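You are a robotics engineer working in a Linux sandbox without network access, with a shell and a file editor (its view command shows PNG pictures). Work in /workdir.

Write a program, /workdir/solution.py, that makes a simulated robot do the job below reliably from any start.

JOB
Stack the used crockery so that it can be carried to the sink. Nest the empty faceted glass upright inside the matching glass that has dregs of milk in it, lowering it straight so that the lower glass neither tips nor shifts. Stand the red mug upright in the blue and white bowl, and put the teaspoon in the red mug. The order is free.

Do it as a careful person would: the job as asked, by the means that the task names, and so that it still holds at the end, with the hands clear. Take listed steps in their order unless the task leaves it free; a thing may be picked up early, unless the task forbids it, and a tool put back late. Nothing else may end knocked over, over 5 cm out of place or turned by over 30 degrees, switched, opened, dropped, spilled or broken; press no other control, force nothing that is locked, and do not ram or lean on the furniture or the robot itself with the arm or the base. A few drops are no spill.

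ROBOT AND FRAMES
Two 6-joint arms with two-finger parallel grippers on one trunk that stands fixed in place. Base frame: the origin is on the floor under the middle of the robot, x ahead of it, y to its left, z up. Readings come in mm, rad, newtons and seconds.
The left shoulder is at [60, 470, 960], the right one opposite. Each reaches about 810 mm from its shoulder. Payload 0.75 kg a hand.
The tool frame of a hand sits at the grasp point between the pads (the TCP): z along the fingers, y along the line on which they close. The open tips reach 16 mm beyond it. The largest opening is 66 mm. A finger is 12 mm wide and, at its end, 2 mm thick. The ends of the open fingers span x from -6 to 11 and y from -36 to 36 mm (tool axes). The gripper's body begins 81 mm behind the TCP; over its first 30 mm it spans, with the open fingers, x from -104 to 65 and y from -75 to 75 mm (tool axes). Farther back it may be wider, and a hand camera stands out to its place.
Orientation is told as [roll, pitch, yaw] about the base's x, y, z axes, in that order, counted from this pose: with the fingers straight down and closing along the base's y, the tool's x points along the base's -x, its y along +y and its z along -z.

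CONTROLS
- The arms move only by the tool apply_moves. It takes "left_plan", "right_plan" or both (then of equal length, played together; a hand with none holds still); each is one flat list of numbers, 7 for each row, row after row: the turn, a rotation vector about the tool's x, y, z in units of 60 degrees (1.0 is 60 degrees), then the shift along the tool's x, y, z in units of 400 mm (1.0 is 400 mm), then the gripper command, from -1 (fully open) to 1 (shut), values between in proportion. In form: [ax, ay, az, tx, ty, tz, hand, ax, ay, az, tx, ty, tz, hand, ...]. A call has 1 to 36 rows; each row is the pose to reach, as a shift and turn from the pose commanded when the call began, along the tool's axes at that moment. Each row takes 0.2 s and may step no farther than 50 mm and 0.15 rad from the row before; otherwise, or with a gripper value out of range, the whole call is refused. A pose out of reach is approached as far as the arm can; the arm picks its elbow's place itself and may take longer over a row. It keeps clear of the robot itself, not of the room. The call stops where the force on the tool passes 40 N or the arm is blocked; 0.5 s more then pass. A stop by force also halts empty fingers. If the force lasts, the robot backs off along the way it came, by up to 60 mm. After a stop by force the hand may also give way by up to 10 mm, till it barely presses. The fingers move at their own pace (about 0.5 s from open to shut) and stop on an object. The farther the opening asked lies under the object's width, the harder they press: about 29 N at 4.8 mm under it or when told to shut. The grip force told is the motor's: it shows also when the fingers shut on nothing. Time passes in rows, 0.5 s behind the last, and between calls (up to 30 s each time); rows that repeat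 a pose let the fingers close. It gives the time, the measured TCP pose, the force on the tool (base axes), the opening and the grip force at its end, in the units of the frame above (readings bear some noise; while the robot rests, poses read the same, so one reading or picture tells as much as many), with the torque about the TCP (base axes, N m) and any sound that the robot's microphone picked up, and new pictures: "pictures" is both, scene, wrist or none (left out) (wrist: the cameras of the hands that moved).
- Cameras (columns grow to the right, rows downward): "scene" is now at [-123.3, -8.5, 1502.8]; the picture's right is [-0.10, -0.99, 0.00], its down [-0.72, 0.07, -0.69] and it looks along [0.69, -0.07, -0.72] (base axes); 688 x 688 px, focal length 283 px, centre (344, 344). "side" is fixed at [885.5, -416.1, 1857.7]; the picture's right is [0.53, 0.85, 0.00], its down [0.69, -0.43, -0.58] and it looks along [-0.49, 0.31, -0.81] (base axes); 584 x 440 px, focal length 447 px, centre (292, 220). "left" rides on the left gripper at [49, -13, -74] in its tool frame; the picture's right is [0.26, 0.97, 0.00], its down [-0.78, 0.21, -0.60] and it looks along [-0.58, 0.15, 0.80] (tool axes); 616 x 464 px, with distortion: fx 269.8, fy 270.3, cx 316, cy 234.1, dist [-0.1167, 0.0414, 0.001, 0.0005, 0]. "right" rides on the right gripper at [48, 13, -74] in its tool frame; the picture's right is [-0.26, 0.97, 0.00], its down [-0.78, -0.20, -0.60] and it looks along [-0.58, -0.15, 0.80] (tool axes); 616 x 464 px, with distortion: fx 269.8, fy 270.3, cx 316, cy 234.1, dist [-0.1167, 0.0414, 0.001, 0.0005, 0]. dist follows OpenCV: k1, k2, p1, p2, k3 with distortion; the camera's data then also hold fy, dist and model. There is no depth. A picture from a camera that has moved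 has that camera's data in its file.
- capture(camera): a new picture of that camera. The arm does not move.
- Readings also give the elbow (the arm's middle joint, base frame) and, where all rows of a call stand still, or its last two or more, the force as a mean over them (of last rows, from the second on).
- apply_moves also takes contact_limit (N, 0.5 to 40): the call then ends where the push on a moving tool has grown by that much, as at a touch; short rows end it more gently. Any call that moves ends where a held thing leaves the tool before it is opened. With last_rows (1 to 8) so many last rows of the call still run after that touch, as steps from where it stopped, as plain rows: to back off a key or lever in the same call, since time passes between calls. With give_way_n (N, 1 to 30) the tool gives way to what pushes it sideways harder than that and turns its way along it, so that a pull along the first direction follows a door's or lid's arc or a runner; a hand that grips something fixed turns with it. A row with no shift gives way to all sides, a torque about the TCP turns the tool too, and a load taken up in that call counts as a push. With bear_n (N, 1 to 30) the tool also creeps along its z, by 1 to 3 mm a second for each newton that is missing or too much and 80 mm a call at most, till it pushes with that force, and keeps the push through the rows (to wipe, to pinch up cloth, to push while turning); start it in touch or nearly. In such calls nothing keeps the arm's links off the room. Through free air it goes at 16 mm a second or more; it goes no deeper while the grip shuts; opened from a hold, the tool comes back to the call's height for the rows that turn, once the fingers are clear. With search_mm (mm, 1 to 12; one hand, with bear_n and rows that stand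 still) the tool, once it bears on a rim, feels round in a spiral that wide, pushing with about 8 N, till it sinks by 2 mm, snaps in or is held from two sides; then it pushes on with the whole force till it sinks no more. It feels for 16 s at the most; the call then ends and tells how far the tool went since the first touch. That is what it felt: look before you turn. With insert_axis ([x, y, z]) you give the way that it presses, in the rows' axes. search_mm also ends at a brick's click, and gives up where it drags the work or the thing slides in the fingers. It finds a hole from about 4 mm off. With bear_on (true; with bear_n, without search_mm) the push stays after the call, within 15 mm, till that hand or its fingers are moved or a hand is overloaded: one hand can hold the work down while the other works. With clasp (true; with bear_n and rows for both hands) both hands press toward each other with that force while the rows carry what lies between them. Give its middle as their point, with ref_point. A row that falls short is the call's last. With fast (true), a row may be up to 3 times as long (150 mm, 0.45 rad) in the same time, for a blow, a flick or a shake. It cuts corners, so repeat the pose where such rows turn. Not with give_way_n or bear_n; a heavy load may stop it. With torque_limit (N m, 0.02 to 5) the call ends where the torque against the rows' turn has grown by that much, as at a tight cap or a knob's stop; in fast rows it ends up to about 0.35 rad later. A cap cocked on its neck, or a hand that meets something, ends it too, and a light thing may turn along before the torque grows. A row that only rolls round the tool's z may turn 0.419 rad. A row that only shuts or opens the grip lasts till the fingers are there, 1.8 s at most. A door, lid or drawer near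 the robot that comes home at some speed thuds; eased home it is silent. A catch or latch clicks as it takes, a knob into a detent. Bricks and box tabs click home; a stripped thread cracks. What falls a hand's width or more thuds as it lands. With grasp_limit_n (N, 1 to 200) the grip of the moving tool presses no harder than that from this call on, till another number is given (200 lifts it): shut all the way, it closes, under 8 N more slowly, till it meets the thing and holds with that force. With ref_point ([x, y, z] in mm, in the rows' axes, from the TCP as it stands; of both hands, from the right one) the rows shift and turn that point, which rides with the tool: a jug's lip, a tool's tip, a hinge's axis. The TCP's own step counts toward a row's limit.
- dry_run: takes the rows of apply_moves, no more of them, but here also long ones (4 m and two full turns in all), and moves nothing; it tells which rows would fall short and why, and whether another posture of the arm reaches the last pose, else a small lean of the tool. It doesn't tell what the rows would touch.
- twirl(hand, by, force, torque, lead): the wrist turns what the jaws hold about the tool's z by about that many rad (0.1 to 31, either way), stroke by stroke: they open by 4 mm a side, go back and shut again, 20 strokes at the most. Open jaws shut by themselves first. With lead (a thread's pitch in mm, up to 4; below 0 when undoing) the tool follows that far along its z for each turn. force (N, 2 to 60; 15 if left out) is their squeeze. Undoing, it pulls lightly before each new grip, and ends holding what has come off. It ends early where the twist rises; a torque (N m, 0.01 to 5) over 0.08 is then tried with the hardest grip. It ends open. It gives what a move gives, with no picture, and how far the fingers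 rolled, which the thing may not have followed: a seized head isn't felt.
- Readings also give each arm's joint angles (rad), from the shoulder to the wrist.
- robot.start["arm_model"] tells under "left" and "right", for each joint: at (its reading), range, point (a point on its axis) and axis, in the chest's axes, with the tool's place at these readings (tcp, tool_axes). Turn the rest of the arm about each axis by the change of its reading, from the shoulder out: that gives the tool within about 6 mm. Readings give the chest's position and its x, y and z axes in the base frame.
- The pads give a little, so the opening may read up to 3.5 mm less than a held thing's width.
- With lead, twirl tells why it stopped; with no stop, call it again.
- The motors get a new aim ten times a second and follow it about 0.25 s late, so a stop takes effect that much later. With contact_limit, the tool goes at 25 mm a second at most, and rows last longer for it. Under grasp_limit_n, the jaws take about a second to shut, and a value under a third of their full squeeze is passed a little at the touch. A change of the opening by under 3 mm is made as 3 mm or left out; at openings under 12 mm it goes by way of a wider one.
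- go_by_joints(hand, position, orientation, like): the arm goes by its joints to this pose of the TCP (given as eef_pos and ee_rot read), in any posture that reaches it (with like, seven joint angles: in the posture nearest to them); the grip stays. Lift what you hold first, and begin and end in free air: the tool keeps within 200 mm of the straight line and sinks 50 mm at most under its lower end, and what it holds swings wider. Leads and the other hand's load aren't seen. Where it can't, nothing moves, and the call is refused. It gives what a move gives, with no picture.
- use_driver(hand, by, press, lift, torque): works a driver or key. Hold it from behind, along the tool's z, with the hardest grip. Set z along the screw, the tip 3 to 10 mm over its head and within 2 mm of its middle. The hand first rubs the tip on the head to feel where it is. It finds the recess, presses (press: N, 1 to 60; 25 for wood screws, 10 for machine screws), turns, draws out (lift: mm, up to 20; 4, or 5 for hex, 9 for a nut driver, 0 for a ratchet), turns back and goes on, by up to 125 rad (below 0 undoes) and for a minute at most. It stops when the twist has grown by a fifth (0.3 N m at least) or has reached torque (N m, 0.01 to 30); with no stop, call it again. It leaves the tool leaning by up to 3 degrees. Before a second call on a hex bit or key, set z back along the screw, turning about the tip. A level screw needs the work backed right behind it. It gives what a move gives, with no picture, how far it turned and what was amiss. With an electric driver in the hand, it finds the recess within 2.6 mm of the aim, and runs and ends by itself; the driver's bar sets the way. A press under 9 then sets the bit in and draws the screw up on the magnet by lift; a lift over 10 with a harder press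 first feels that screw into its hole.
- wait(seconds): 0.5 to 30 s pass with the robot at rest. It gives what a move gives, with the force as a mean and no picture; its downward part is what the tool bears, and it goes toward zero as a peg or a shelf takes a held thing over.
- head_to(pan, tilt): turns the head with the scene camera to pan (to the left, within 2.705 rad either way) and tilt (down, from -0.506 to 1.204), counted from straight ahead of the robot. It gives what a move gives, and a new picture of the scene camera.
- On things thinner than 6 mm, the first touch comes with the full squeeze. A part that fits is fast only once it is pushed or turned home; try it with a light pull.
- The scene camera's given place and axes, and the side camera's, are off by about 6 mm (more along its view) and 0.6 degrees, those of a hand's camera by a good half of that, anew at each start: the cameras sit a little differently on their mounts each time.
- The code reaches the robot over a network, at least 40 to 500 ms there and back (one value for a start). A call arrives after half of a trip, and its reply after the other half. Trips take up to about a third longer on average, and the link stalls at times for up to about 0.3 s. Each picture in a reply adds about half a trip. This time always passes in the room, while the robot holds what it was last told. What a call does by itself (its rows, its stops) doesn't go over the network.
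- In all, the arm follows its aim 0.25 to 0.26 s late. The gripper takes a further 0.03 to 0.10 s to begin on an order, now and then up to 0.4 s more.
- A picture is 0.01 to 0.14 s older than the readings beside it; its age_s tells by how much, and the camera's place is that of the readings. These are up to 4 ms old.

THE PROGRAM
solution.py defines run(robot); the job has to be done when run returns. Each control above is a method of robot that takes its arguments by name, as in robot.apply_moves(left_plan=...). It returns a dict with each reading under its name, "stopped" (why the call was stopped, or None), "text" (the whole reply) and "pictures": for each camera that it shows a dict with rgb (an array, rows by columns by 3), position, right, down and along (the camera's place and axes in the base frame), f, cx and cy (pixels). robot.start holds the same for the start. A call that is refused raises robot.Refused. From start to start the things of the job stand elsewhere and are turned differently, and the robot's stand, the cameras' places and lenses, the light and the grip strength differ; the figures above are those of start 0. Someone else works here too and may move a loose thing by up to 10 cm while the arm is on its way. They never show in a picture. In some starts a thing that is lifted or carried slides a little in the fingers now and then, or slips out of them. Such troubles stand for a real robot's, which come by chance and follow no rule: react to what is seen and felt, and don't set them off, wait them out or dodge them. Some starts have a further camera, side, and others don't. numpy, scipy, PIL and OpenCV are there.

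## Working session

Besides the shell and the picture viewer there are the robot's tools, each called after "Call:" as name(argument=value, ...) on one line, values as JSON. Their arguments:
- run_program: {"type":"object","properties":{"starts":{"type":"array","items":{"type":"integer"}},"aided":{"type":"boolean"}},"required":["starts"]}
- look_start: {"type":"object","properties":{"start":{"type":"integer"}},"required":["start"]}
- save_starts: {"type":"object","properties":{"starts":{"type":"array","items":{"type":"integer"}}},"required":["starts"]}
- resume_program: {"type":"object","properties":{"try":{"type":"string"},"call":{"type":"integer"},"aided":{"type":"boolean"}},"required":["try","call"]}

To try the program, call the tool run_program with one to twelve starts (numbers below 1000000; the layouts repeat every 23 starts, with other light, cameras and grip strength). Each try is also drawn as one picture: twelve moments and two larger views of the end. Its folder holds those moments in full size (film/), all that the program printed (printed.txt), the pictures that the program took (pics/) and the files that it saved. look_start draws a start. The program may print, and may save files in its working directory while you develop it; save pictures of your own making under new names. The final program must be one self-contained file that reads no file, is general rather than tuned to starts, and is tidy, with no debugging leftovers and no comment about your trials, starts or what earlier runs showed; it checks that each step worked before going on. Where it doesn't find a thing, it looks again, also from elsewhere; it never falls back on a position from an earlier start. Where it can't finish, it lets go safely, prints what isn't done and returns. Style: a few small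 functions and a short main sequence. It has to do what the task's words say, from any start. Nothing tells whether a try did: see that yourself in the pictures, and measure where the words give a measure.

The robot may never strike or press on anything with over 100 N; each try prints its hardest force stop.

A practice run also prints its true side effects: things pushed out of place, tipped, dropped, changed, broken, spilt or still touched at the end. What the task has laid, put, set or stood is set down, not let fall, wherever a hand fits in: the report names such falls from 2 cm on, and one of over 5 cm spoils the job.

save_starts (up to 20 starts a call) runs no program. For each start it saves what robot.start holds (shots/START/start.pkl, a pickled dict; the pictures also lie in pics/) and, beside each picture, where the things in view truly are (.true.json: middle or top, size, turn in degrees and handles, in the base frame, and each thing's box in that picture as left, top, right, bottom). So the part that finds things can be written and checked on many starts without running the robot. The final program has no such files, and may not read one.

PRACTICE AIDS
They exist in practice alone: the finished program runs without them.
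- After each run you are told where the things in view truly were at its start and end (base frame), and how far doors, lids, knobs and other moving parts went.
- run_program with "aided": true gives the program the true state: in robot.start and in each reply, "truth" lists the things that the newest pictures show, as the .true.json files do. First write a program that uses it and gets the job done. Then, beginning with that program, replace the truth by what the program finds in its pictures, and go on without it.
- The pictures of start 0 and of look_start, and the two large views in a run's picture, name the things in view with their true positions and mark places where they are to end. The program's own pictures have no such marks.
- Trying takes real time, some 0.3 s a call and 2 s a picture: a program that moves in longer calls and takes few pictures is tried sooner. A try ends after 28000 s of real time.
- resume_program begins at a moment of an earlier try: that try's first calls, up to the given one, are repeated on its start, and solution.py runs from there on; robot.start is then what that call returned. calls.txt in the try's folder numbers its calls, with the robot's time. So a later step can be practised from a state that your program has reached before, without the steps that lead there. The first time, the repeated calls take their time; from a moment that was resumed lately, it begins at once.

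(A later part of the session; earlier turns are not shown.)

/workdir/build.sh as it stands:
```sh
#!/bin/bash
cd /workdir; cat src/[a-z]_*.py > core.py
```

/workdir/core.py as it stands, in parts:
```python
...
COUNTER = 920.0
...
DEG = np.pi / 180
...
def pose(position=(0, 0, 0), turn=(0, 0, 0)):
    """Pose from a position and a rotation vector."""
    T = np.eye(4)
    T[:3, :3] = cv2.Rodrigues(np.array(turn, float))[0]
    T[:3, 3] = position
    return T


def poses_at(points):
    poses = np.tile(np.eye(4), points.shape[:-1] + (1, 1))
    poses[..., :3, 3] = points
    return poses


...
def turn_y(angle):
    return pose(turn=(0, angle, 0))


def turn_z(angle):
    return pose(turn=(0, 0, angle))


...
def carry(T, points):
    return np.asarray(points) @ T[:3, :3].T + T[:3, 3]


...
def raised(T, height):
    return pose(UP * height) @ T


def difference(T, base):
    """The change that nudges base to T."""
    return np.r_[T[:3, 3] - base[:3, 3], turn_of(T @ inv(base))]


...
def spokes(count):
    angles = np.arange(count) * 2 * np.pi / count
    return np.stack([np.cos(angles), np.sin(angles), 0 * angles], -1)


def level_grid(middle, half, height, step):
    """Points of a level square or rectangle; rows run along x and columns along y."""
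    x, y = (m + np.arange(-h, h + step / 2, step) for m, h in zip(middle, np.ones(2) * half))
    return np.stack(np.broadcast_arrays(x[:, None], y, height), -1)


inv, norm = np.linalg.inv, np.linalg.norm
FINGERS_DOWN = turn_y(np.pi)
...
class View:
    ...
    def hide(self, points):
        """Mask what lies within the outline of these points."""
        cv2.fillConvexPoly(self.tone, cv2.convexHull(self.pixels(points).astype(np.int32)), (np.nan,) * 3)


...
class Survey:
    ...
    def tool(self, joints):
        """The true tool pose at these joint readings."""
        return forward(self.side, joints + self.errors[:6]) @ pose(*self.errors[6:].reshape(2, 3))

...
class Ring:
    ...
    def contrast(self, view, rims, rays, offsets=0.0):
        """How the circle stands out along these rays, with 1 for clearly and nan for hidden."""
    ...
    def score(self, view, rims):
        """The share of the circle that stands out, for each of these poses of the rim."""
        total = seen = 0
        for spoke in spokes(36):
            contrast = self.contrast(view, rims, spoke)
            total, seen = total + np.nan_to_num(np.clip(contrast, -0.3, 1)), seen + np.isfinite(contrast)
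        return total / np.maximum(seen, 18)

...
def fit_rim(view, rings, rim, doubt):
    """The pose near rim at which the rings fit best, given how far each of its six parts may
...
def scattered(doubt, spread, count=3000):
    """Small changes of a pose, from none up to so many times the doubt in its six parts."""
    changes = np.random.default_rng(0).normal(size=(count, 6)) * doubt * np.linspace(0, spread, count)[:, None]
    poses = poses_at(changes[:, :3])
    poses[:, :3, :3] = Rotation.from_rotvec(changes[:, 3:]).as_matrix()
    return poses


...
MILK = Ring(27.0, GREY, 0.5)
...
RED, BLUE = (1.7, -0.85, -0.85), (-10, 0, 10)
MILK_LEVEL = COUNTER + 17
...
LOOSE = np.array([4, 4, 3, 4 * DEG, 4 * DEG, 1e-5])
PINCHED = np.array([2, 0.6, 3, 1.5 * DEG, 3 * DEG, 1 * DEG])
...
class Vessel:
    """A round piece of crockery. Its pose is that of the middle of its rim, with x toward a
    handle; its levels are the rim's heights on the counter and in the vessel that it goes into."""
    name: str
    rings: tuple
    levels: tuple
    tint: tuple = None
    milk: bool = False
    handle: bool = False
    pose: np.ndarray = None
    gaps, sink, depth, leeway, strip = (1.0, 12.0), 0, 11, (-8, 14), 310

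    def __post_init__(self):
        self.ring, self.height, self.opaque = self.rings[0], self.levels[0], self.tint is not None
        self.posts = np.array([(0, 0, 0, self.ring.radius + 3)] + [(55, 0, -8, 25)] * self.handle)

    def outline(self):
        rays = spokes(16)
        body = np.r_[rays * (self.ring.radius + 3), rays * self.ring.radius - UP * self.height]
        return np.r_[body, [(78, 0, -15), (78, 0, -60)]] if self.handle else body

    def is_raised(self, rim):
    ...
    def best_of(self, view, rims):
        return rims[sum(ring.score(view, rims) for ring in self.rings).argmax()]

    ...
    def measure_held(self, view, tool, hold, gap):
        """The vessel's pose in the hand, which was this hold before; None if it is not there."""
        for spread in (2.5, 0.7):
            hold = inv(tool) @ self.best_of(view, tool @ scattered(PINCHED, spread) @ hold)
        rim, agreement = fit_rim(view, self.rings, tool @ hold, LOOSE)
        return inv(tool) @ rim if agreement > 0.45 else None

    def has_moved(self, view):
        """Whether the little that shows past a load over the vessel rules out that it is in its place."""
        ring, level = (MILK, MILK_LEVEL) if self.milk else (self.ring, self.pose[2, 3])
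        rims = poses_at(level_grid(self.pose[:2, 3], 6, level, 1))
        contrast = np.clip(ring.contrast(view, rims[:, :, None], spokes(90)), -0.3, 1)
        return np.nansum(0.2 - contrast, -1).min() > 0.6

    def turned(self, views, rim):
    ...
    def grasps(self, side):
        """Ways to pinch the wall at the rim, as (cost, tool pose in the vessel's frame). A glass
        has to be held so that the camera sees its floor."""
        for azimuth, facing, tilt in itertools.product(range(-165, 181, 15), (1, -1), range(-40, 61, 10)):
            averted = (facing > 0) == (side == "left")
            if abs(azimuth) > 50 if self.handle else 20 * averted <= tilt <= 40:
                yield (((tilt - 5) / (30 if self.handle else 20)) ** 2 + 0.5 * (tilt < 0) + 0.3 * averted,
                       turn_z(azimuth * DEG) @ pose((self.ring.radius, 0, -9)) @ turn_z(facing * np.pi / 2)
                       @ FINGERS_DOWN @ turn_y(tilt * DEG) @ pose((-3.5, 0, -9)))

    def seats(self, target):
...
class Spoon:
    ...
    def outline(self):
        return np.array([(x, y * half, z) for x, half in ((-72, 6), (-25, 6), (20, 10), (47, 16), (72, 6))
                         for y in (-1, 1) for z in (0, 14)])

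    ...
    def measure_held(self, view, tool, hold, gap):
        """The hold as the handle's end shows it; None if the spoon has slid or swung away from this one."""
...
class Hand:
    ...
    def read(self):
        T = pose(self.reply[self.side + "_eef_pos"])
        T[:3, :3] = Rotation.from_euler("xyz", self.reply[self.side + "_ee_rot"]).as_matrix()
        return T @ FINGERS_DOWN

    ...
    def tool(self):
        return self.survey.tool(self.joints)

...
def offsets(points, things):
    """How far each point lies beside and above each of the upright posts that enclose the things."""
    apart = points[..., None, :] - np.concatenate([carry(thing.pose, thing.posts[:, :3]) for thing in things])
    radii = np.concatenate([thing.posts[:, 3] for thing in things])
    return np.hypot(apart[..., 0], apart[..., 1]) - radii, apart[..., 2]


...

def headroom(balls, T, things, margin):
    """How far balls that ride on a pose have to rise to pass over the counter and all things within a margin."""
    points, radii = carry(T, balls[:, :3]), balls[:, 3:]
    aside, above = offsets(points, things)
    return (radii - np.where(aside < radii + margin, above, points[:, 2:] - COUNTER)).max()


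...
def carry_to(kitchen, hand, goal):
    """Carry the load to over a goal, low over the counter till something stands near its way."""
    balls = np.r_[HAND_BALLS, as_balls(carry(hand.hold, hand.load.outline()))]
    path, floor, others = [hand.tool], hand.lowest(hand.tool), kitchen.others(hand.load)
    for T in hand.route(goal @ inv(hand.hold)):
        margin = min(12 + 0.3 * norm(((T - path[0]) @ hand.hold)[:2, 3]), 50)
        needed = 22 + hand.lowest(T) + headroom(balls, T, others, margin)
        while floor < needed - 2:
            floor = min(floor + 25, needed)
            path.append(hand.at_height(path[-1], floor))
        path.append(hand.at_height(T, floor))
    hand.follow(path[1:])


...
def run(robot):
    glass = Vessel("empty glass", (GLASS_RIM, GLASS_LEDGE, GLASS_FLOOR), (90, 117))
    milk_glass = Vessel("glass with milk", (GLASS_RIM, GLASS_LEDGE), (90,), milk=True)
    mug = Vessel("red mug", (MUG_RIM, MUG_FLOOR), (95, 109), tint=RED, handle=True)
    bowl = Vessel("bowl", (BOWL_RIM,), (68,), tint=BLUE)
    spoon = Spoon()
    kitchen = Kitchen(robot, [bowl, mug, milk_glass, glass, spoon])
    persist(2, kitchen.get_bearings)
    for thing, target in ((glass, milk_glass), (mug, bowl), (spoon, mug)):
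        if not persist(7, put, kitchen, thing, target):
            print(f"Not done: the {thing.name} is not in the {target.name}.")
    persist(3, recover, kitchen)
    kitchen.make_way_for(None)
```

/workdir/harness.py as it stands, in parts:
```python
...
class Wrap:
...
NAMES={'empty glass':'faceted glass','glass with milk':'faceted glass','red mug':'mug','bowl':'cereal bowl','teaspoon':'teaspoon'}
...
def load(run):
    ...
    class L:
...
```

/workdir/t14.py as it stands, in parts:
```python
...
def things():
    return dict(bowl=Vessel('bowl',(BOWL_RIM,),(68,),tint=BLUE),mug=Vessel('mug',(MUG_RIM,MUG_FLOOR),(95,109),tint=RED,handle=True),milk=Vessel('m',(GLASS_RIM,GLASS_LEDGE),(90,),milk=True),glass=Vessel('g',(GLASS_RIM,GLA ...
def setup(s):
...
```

```bash
cd /workdir && cat > t50.py <<'E'
import sys,glob,os
from harness import *
from core import *
from t14 import things
K=things();N={'glass with milk':K['milk'],'bowl':K['bowl'],'red mug':K['mug']};H={'empty glass':K['glass'],'red mug':K['mug'],'teaspoon':K['spoon']}
out={n:[] for n in N}
for run in sorted(glob.glob('runs/01[2-9]_*/log.pkl')+glob.glob('runs/02*/log.pkl')):
    run=run.split('/')[1];L=load(run);held={}
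    for c in L.calls:
        if c[0]=='held': held[c[2]]=c
        if c[0]!='moved': continue
        v=L[c[2]];h=held[c[2]];th=N[c[1]];th.pose=c[3]
        if H[h[1]].opaque: v.hide(carry(h[4],H[h[1]].outline()))
        ring,level=(MILK,MILK_LEVEL) if th.milk else (th.ring,th.pose[2,3])
        P=level_grid(th.pose[:2,3],102,level,1.5)
        s=np.nansum(np.clip(ring.contrast(v,poses_at(P)[:,:,None],spokes(90)),-.3,1)-.2,-1)
        near=norm(P[...,:2]-th.pose[:2,3],axis=-1)<8
        i=np.unravel_index(np.where(near,-99,s).argmax(),s.shape)
        out[c[1]].append((round(s[~near].max()-s[near].max()),round(s[near].max()),round(norm(P[i][:2]-th.pose[:2,3])),run[1:3]+run[9:],c[2]))
for n,o in out.items(): print(n,sorted(o)[::-1][:14])
E
time python3 t50.py
```

```text
glass with milk [(21, 0, 69, '1565', 14), (-4, 15, 91, '138', 14), (-7, 19, 14, '1552', 13), (-12, 26, 28, '1550', 13), (-14, 34, 8, '1220', 19), (-14, 29, 11, '1557', 13), (-15, 41, 8, '1313', 13), (-16, 25, 22, '1563', 19), (-17, 39, 8, '1556', 25), (-17, 36, 9, '1548', 19), (-17, 30, 28, '1222', 13), (-21, 34, 8, '1215', 21), (-22, 33, 12, '1564', 13), (-24, 36, 8, '127', 13)]
bowl [(5, 1, 117, '1560', 22), (5, 0, 115, '1565', 32), (5, 0, 74, '127', 25), (4, 1, 94, '138', 23), (4, 0, 83, '120', 28), (3, 1, 115, '1216', 22), (3, 1, 83, '1557', 22), (3, 1, 62, '1220', 28), (3, 0, 115, '1222', 24), (3, 0, 101, '137', 45), (2, 2, 123, '1551', 22), (2, 2, 59, '1552', 22), (1, 4, 104, '1564', 28), (1, 3, 68, '130', 30)]
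red mug [(10, 0, 35, '137', 64), (9, 0, 38, '127', 43), (6, 0, 87, '1563', 47), (5, 0, 29, '1548', 38), (1, 8, 21, '1567', 31), (1, 8, 21, '1215', 51), (0, 3, 10, '138', 32), (0, 0, 144, '1216', 31), (-1, 10, 26, '1220', 46), (-2, 13, 28, '1556', 43), (-2, 10, 74, '1550', 39), (-2, 10, 56, '1312', 31), (-2, 8, 29, '1560', 31), (-2, 7, 76, '1557', 31)]
real	0m41.141s
user	0m33.772s
sys	0m9.071s
```

```bash
cd /workdir && cat > ed.py <<'E'
def sub(p,a,b):
    s=open(p).read();assert s.count(a)==1,(p,a,s.count(a));open(p,'w').write(s.replace(a,b))
A,B,C,D,E,F,G=['/workdir/src/'+n+'.py' for n in('a_geom','b_view','c_find','d_things','e_hand','f_plan','g_job')]
E
python3 - <<'E'
from ed import *
sub(D,'''        """The vessel's pose in the hand, which was this hold before; None if it is not there."""
        for spread in (2.5, 0.7):
            hold = inv(tool) @ self.best_of(view, tool @ scattered(PINCHED, spread) @ hold)
        rim, agreement = fit_rim(view, self.rings, tool @ hold, LOOSE)
''','''        """The vessel's pose in the hand, where it may have slid from this hold; None if it is not there."""
        def best_near(tool):
            rim = self.best_of(view, tool @ scattered(PINCHED, 2.5) @ hold)
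            return self.best_of(view, tool @ scattered(PINCHED, 0.7) @ inv(tool) @ rim)

        rims = np.array([best_near(raised(tool, -slide)) for slide in (0, 7, 14, 21)])
        rim, agreement = fit_rim(view, self.rings, self.best_of(view, rims), LOOSE)
''')
sub(D,'''        """Whether the little that shows past a load over the vessel rules out that it is in its place."""
        ring, level = (MILK, MILK_LEVEL) if self.milk else (self.ring, self.pose[2, 3])
        rims = poses_at(level_grid(self.pose[:2, 3], 6, level, 1))
        contrast = np.clip(ring.contrast(view, rims[:, :, None], spokes(90)), -0.3, 1)
        return np.nansum(0.2 - contrast, -1).min() > 0.6
''','''        """Whether the little that shows past a load rules out the vessel's place, or fits another far better."""
        ring, level = (MILK, MILK_LEVEL) if self.milk else (self.ring, self.pose[2, 3])
        points = level_grid(self.pose[:2, 3], 102, level, 1.5)
        contrast = ring.contrast(view, poses_at(points)[:, :, None], spokes(90))
        support = np.nansum(np.clip(contrast, -0.3, 1) - 0.2, -1)
        return support[norm((points - self.pose[:3, 3])[..., :2], axis=-1) < 8].max() < max(support.max() - 13, -0.6)
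''')
sub(D,'''    handle: bool = False
    pose: np.ndarray = None
    gaps, sink, depth, leeway, strip = (1.0, 12.0), 0, 11, (-8, 14), 310
''','''    handle: bool = False
    pinch: float = 0.0
    depth: float = 0.0
    pose: np.ndarray = None
    gaps, sink, leeway, strip = (1.0, 14.0), 0, (-8, 14), 310
''')
sub(D,'''                       turn_z(azimuth * DEG) @ pose((self.ring.radius, 0, -9)) @ turn_z(facing * np.pi / 2)
                       @ FINGERS_DOWN @ turn_y(tilt * DEG) @ pose((-3.5, 0, -9)))
''','''                       turn_z(azimuth * DEG) @ pose((self.ring.radius, 0, -self.pinch / 2 * np.cos(tilt * DEG)))
                       @ turn_z(facing * np.pi / 2) @ FINGERS_DOWN @ turn_y(tilt * DEG)
                       @ pose((-3.5, 0, self.pinch / 2 - 16)))
''')
sub(G,"GLASS_FLOOR), (90, 117))","GLASS_FLOOR), (90, 117), pinch=21, depth=-3)")
sub(G,"tint=RED, handle=True)","tint=RED, handle=True, pinch=27, depth=11)")
sub('t14.py',"tint=RED,handle=True)","tint=RED,handle=True,pinch=27,depth=11)")
sub('t14.py',"(90,117))","(90,117),pinch=21,depth=-3)")
sub(F,'''    """How far balls that ride on a pose have to rise to pass over the counter and all things within a margin."""
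    points, radii = carry(T, balls[:, :3]), balls[:, 3:]
    aside, above = offsets(points, things)
    return (radii - np.where(aside < radii + margin, above, points[:, 2:] - COUNTER)).max()
''','''    """How far balls that ride on a pose have to rise to pass over the counter, and with so much to
    spare over all things within a margin."""
    points, radii = carry(T, balls[:, :3]), balls[:, 3:]
    aside, above = offsets(points, things)
    return (radii - np.where(aside < radii + margin, above - spare, points[:, 2:] - COUNTER)).max()
''')
sub(F,"def headroom(balls, T, things, margin):","def headroom(balls, T, things, margin, spare=0):")
sub(G,"headroom(balls, T, others, margin)","headroom(balls, T, others, margin, spare=20)")
sub(G,'''    """Carry the load to over a goal, low over the counter till something stands near its way."""''',
'''    """Carry the load to over a goal: low over the counter till something stands near its way, and
    from there so high that it passes even if it slides down in the fingers."""''')
E
./build.sh; cat > t51.py <<'E'
import os;os.environ['OMP_NUM_THREADS']='1';os.environ['OPENBLAS_NUM_THREADS']='1'
import sys,glob
from harness import *
import core
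from core import *
from t14 import things
from multiprocessing import Pool
K=things();H={'empty glass':K['glass'],'red mug':K['mug']}
last={};f=core.fit_rim
def g(*a):
    r=f(*a);last['a']=r[1];return r
core.fit_rim=g
def job(run):
    L=load(run);o=[]
    for c in L.calls:
        if c[0]!='held' or c[1] not in H: continue
        v=L[c[2]];th=H[c[1]];t0=time.time()
        h=th.measure_held(v,v.tool,inv(v.tool)@c[3],v.gap);T=None if h is None else v.tool@h
        tr=[t for t in v.truth if t['name']==NAMES[c[1]] and 'centre' in t]
        if T is None or not tr: o.append(f'{run} {c[2]} {c[1]} NONE {T is None}');continue
        mid=carry(T,(19*th.handle,0,-th.height/2));t=min(tr,key=lambda t:norm(mid-t['centre']))
        d=difference(T,c[4])*(1,1,1,57,57,57) if c[4] is not None else np.ones(6)*99
        tilt=np.arccos(T[2,2])/DEG
        if abs(d).max()>2 or abs(tilt-t['tilt'])>2.5 or last['a']<.65: o.append(f"{run} {c[2]} {c[1]} a={last['a']:.2f} rim={th.ring.score(v,T):.2f} tilt {tilt:.1f} old {np.arccos(c[4][2,2])/DEG:.1f} true {t['tilt']} err {mid-t['centre']} d {d} {time.time()-t0:.1f}s")
        else: o.append('')
    return o
with Pool(2) as p: R=sum(p.map(job,[r.split('/')[1] for a in sys.argv[1:] for r in sorted(glob.glob(f'runs/{a}_*/log.pkl'))],1),[])
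print(len(R));print('\n'.join(r for r in R if r))
E
time python3 t51.py 013 015
```

```text
90
013_start0 13 empty glass a=0.86 rim=0.88 tilt 3.2 old 3.0 true 3 err [ 3.3 -0.4  0.7] d [-0.3 -0.2  0.4  0.3 -0.1 -2.4] 0.8s
013_start0 29 red mug a=1.00 rim=1.00 tilt 6.2 old 6.1 true 3 err [-2.   3.2  0.2] d [ 0.2  0.1 -0.  -0.2  0.2  0. ] 0.4s
013_start0 30 red mug a=0.93 rim=0.94 tilt 18.3 old 0.8 true 9 err [-0.3  1.6  1.5] d [-11.3  -0.7   0.8  -2.3 -17.3   1.8] 0.4s
013_start15 12 empty glass a=0.93 rim=0.70 tilt 2.3 old 2.5 true 2 err [-3.2 -0.4 -0.9] d [ 0.2 -0.   0.1  0.1  0.2 -2.5] 0.9s
013_start15 37 red mug a=1.00 rim=1.00 tilt 5.3 old 7.0 true 7 err [ 3.1  1.7 -0.5] d [ 0.5 -1.3 -0.8  2.  -1.4 -6.8] 0.5s
013_start8 13 empty glass a=0.75 rim=0.58 tilt 0.5 old 0.7 true 1 err [-5.   0.5 -0.9] d [-0.4 -0.1  0.3  0.2 -0.3 -2.3] 0.8s
015_start48 29 red mug a=0.99 rim=1.00 tilt 1.5 old 1.6 true 1 err [ 4.3 -1.1  2.2] d [ 0.2 -0.2 -0.3 -0.1  0.1  3.3] 0.5s
015_start52 13 empty glass a=0.64 rim=0.73 tilt 0.4 old 0.3 true 2 err [-2.8  2.7  1.8] d [-0.3  0.2  0.4  0.  -0.2 -0.5] 0.9s
015_start55 21 red mug a=0.98 rim=1.00 tilt 2.7 old 2.8 true 3 err [ 9.7 -1.1  0.2] d [-0.2  0.1  0.2  0.1  0.1  3.8] 0.5s
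015_start60 22 red mug a=1.00 rim=0.99 tilt 0.7 old 0.6 true 1 err [8.2 1.4 0.9] d [-0.  -0.   0.1 -0.   0.  -2.4] 0.5s
015_start65 12 empty glass a=0.84 rim=1.00 tilt 1.6 old 1.5 true 1 err [7.3 2.3 1. ] d [-0.  -0.   0.   0.1 -0.1  2.4] 0.9s
015_start65 13 empty glass a=0.74 rim=0.52 tilt 8.4 old 4.0 true 9 err [4.5 1.7 4.4] d [ -1.3  -0.4 -24.5   5.    4.6   2.6] 0.9s
015_start65 14 empty glass a=0.61 rim=0.09 tilt 6.3 old 0.5 true 8 err [ 6.1  1.5 -4.6] d [ -1.3   0.  -32.6   2.5   5.3   1.5] 0.9s
real	0m30.956s
user	0m58.711s
sys	0m0.256s
```

```bash
cd /workdir && wc -l src/*.py core.py && cat harness.py && cat dev_solution.py && cat build.sh
```

```text
   133 src/a_geom.py
   183 src/b_view.py
   153 src/c_find.py
   192 src/d_things.py
   194 src/e_hand.py
    77 src/f_plan.py
   210 src/g_job.py
  1142 core.py
  2284 total
import pickle,sys,numpy as np,traceback,time,cv2
np.set_printoptions(suppress=True,precision=1,linewidth=220)
import core
DEG=core.DEG
class Wrap:
    def __init__(s,robot):
        s._r=robot;s.log=[];s.start=robot.start;s.Refused=robot.Refused;s.last=robot.start;s.n=0;s.tr={};s.pic=None;s.t=0;s.note(robot.start)
    def note(s,r):
        s.t=r.get('time',s.t)
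        for n in set(t['name'] for t in r.get('truth',[])): s.tr[n]=sorted([t for t in r['truth'] if t['name']==n and 'centre' in t],key=lambda t:-t['centre'][1])
        s.now=[t for t in r.get('truth',[]) if t['name'] in NAMES.values()]
    def __getattr__(s,n):
        f=getattr(s._r,n)
        def g(**k):
            r=f(**k);s.n+=1;s.last=r;s.note(r)
            s.log.append((s.n,n,{a:np.float32(b) if 'plan' in a else b for a,b in k.items()},{a:b for a,b in r.items() if a not in('pictures','text')}))
            if r.get('pictures'): s.pic=list(r['pictures'].values())[0]
            if r.get('stopped'): print('   STOP',s.n,r['stopped'][:200])
            for l in r['text'].split('\n'):
                if 'sound' in l or 'heard' in l: print('   SOUND',s.n,l)
            return r
        return g
NAMES={'empty glass':'faceted glass','glass with milk':'faceted glass','red mug':'mug','bowl':'cereal bowl','teaspoon':'teaspoon'}
def centre(t):
    c=np.array(t['centre'],float)
    if t['name']=='mug': c[:2]-=19*np.array([np.cos(t['yaw']*DEG),np.sin(t['yaw']*DEG)])
    c[2]+=t['size'][2]/2*(-1 if t['name']=='teaspoon' else 1);return c
def desc(T): return 'None' if T is None else f'{T[:3,3]} yaw {core.heading(T[:,0])/DEG:.0f} tilt {np.arccos(min(1,T[2,2]))/DEG:.1f}'
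def moved_stat(th,v):
    ring,level=(core.MILK,core.MILK_LEVEL) if th.milk else (th.ring,th.pose[2,3])
    c=np.clip(ring.contrast(v,core.poses_at(core.level_grid(th.pose[:2,3],6,level,1))[:,:,None],core.spokes(90)),-.3,1)
    s=np.nansum(.2-c,-1);i=np.unravel_index(s.argmin(),s.shape)
    return f'sum {s.min():.1f} seen {np.isfinite(c[i]).sum()} at {np.array(i)-6}'
def wrap(fn):
    def run(robot):
        w=Wrap(robot);views=[];calls=[];t0=time.time()
        def tru(thing,T):
            ts=[t for t in w.now if t['name']==NAMES[thing.name]]
            if not ts or T is None: return ''
            t=min(ts,key=lambda t:core.norm(centre(t)-T[:3,3]));return f'| err {T[:3,3]-centre(t)} true yaw {t["yaw"]} tilt {t["tilt"]}'
        def patch(o,n,after=None,before=None):
            f=getattr(o,n)
            def g(*a,**k):
                if before: before(*a,**k)
                r=f(*a,**k)
                if after: after(r,*a,**k)
                return r
            setattr(o,n,g)
        def hv(v,pic,tool,mount,gap):
            v.k=len(views);views.append(dict(pic={**pic,'rgb':cv2.imencode('.jpg',pic['rgb'],[cv2.IMWRITE_JPEG_QUALITY,97,cv2.IMWRITE_JPEG_SAMPLING_FACTOR,cv2.IMWRITE_JPEG_SAMPLING_FACTOR_444])[1]},tool=tool,mount=mount,gap=gap,truth=w.now,call=w.n))
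        patch(core,'hand_view',hv)
        last={}
        patch(core,'fit_rim',lambda r,*a:last.update(a=r[1]))
        patch(core,'sharpness',lambda r,*a:last.update(a=r[r.sum(1).argmax()].min()))
        for cls in(core.Vessel,core.Spoon):
            def after(r,th,v,near,*a):
                calls.append(('measure',th.name,v.k,near,r))
                print(f' v{v.k} c{w.n} {th.name}: a={last.get("a",0):.2f}',desc(r),'' if r is None else f'd {(r-near)[:3,3]}',tru(th,r if r is not None else near))
            patch(cls,'measure',after)
            def after(r,th,v,tool,hold,gap):
                T=None if r is None else tool@r
                calls.append(('held',th.name,v.k,tool@hold,T))
                print(f' v{v.k} c{w.n} HELD {th.name}: a={last.get("a",0):.2f}',desc(T),'' if r is None else f'hold {r[:3,3]} chg {core.difference(r,hold)*(1,1,1,57,57,57)}',tru(th,T if r is not None else tool@hold))
            patch(cls,'measure_held',after)
            patch(cls,'turned',lambda r,th,*a:print('  located',th.name,desc(r),tru(th,r)))
            patch(cls,'is_in',lambda r,th,*a:print(f'  IS_IN v{a[0].k}',th.name,r,round(float(last.get('a',0)),2),desc(th.pose),r and [(t['name'][:5],*map(int,t['centre']),t['tilt']) for t in w.now]))
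        steps=[]
        low={}
        def sent(r,h,aims):
            if 'T' in low:
                d=core.difference(h.tool,low['T']);steps.append(f'{(h.aim-low["T"])[2,3]:.0f}:{d[2]:.1f}/{h.reply[h.side+"_contact_force"][2]:.0f}');low['d']=d
        patch(core.Hand,'send',sent)
        def lowered(r,h,T): print(f'   lower c{w.n} left {r:.1f} gap {h.gap} off',low['d'][:2],' '.join(steps[:1]+['..']+steps[1:][-6:]));low.clear()
        patch(core.Hand,'lower',lowered,before=lambda h,T:(steps.clear(),low.update(T=T)))
        patch(core.Hand,'settle',lambda r,h,T:core.norm(core.difference(h.tool,T)*(1,1,.5,80,80,40))>2 and print(f'   settle c{w.n} off',core.difference(h.tool,T)*(1,1,1,57,57,57)))
        patch(core.Hand,'calibrate',lambda r,h:print('calib',h.side,len(h.survey.views),h.survey.errors[:6]/DEG,(h.survey.mount-h.told_mount)[:3,3]))
        patch(core.Hand,'let_go',before=lambda h:print('  let go',h.gap,h.load and desc(h.tool@h.hold)))
        patch(core,'carry_to',lambda r,k,h,g:print(f'  carried c{w.n} t{w.t:.0f} lowest',round(h.lowest(h.tool)-920),'off',(h.tool@h.hold-g)[:2,3],h.joints))
        patch(core,'plan',lambda r,k,th,t:print(f'PLAN t{w.t:.0f}',th.name,r[0].side,'tilt',round(np.arcsin(r[1][2,0])/DEG),r[0].survey.joints(th.pose@r[1]),'relay' if r[2] is not None else '',r[0].survey.errors[:6]/DEG,r[0].survey.errors[6:9],len(r[0].survey.matches)))
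        patch(core.Vessel,'has_moved',lambda r,th,v:(calls.append(('moved',th.name,v.k,th.pose,None)),print(f'  MOVED? v{v.k}',th.name,r,moved_stat(th,v))))
        patch(core.Kitchen,'spot',lambda r,k,v,th:print('overview',th.name,[T[:2,3].round() for T in r]))
        try: fn(w)
        finally:
            print('END t',w.t,'calls',w.n,'real',round(time.time()-t0))
            pickle.dump(dict(views=views,calls=calls,moves=w.log),open('log.pkl','wb'))
    return run
def load(run):
    import glob
    D=pickle.load(open((glob.glob(f'/workdir/runs/{run}/log.pkl') or glob.glob(f'/workdir/runs/{run}*/log.pkl'))[0],'rb'))
    class L:
        calls=D['calls'];moves=D.get('moves');raw=D['views']
        def __len__(s): return len(D['views'])
        def __getitem__(s,k):
            d=D['views'][k];pic={**d['pic'],'rgb':cv2.imdecode(d['pic']['rgb'],1)}
            v=core.hand_view(pic,d['tool'],d['mount'],d['gap']);v.rgb=pic['rgb'];v.tool=d['tool'];v.truth=d['truth'];v.gap=d['gap'];v.k=k;return v
    return L()
def sheet(ims,path='/workdir/v/a.png',n=3,size=None):
    ims=[np.ascontiguousarray(np.clip(i,0,255).astype(np.uint8)) for i in ims]
    size=size or ims[0].shape[1::-1]
    ims=[cv2.resize(i,size,interpolation=cv2.INTER_AREA if i.shape[1]>size[0] else cv2.INTER_CUBIC) for i in ims]
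    while len(ims)%n: ims.append(ims[0]*0)
    cv2.imwrite(path,np.vstack([np.hstack(ims[i:i+n]) for i in range(0,len(ims),n)])[:,:,::-1])
def label(im,t):
    im=np.ascontiguousarray(np.clip(im,0,255).astype(np.uint8));cv2.putText(im,str(t),(8,24),0,.8,(255,255,0),2);return im
def ortho(v,P): return np.nan_to_num(np.exp(v.sample(P,np.eye(3)))-10)
import sys; sys.path.insert(0,'/workdir')
import harness, core
run = harness.wrap(core.run)
#!/bin/bash
cd /workdir; cat src/[a-z]_*.py > core.py
```

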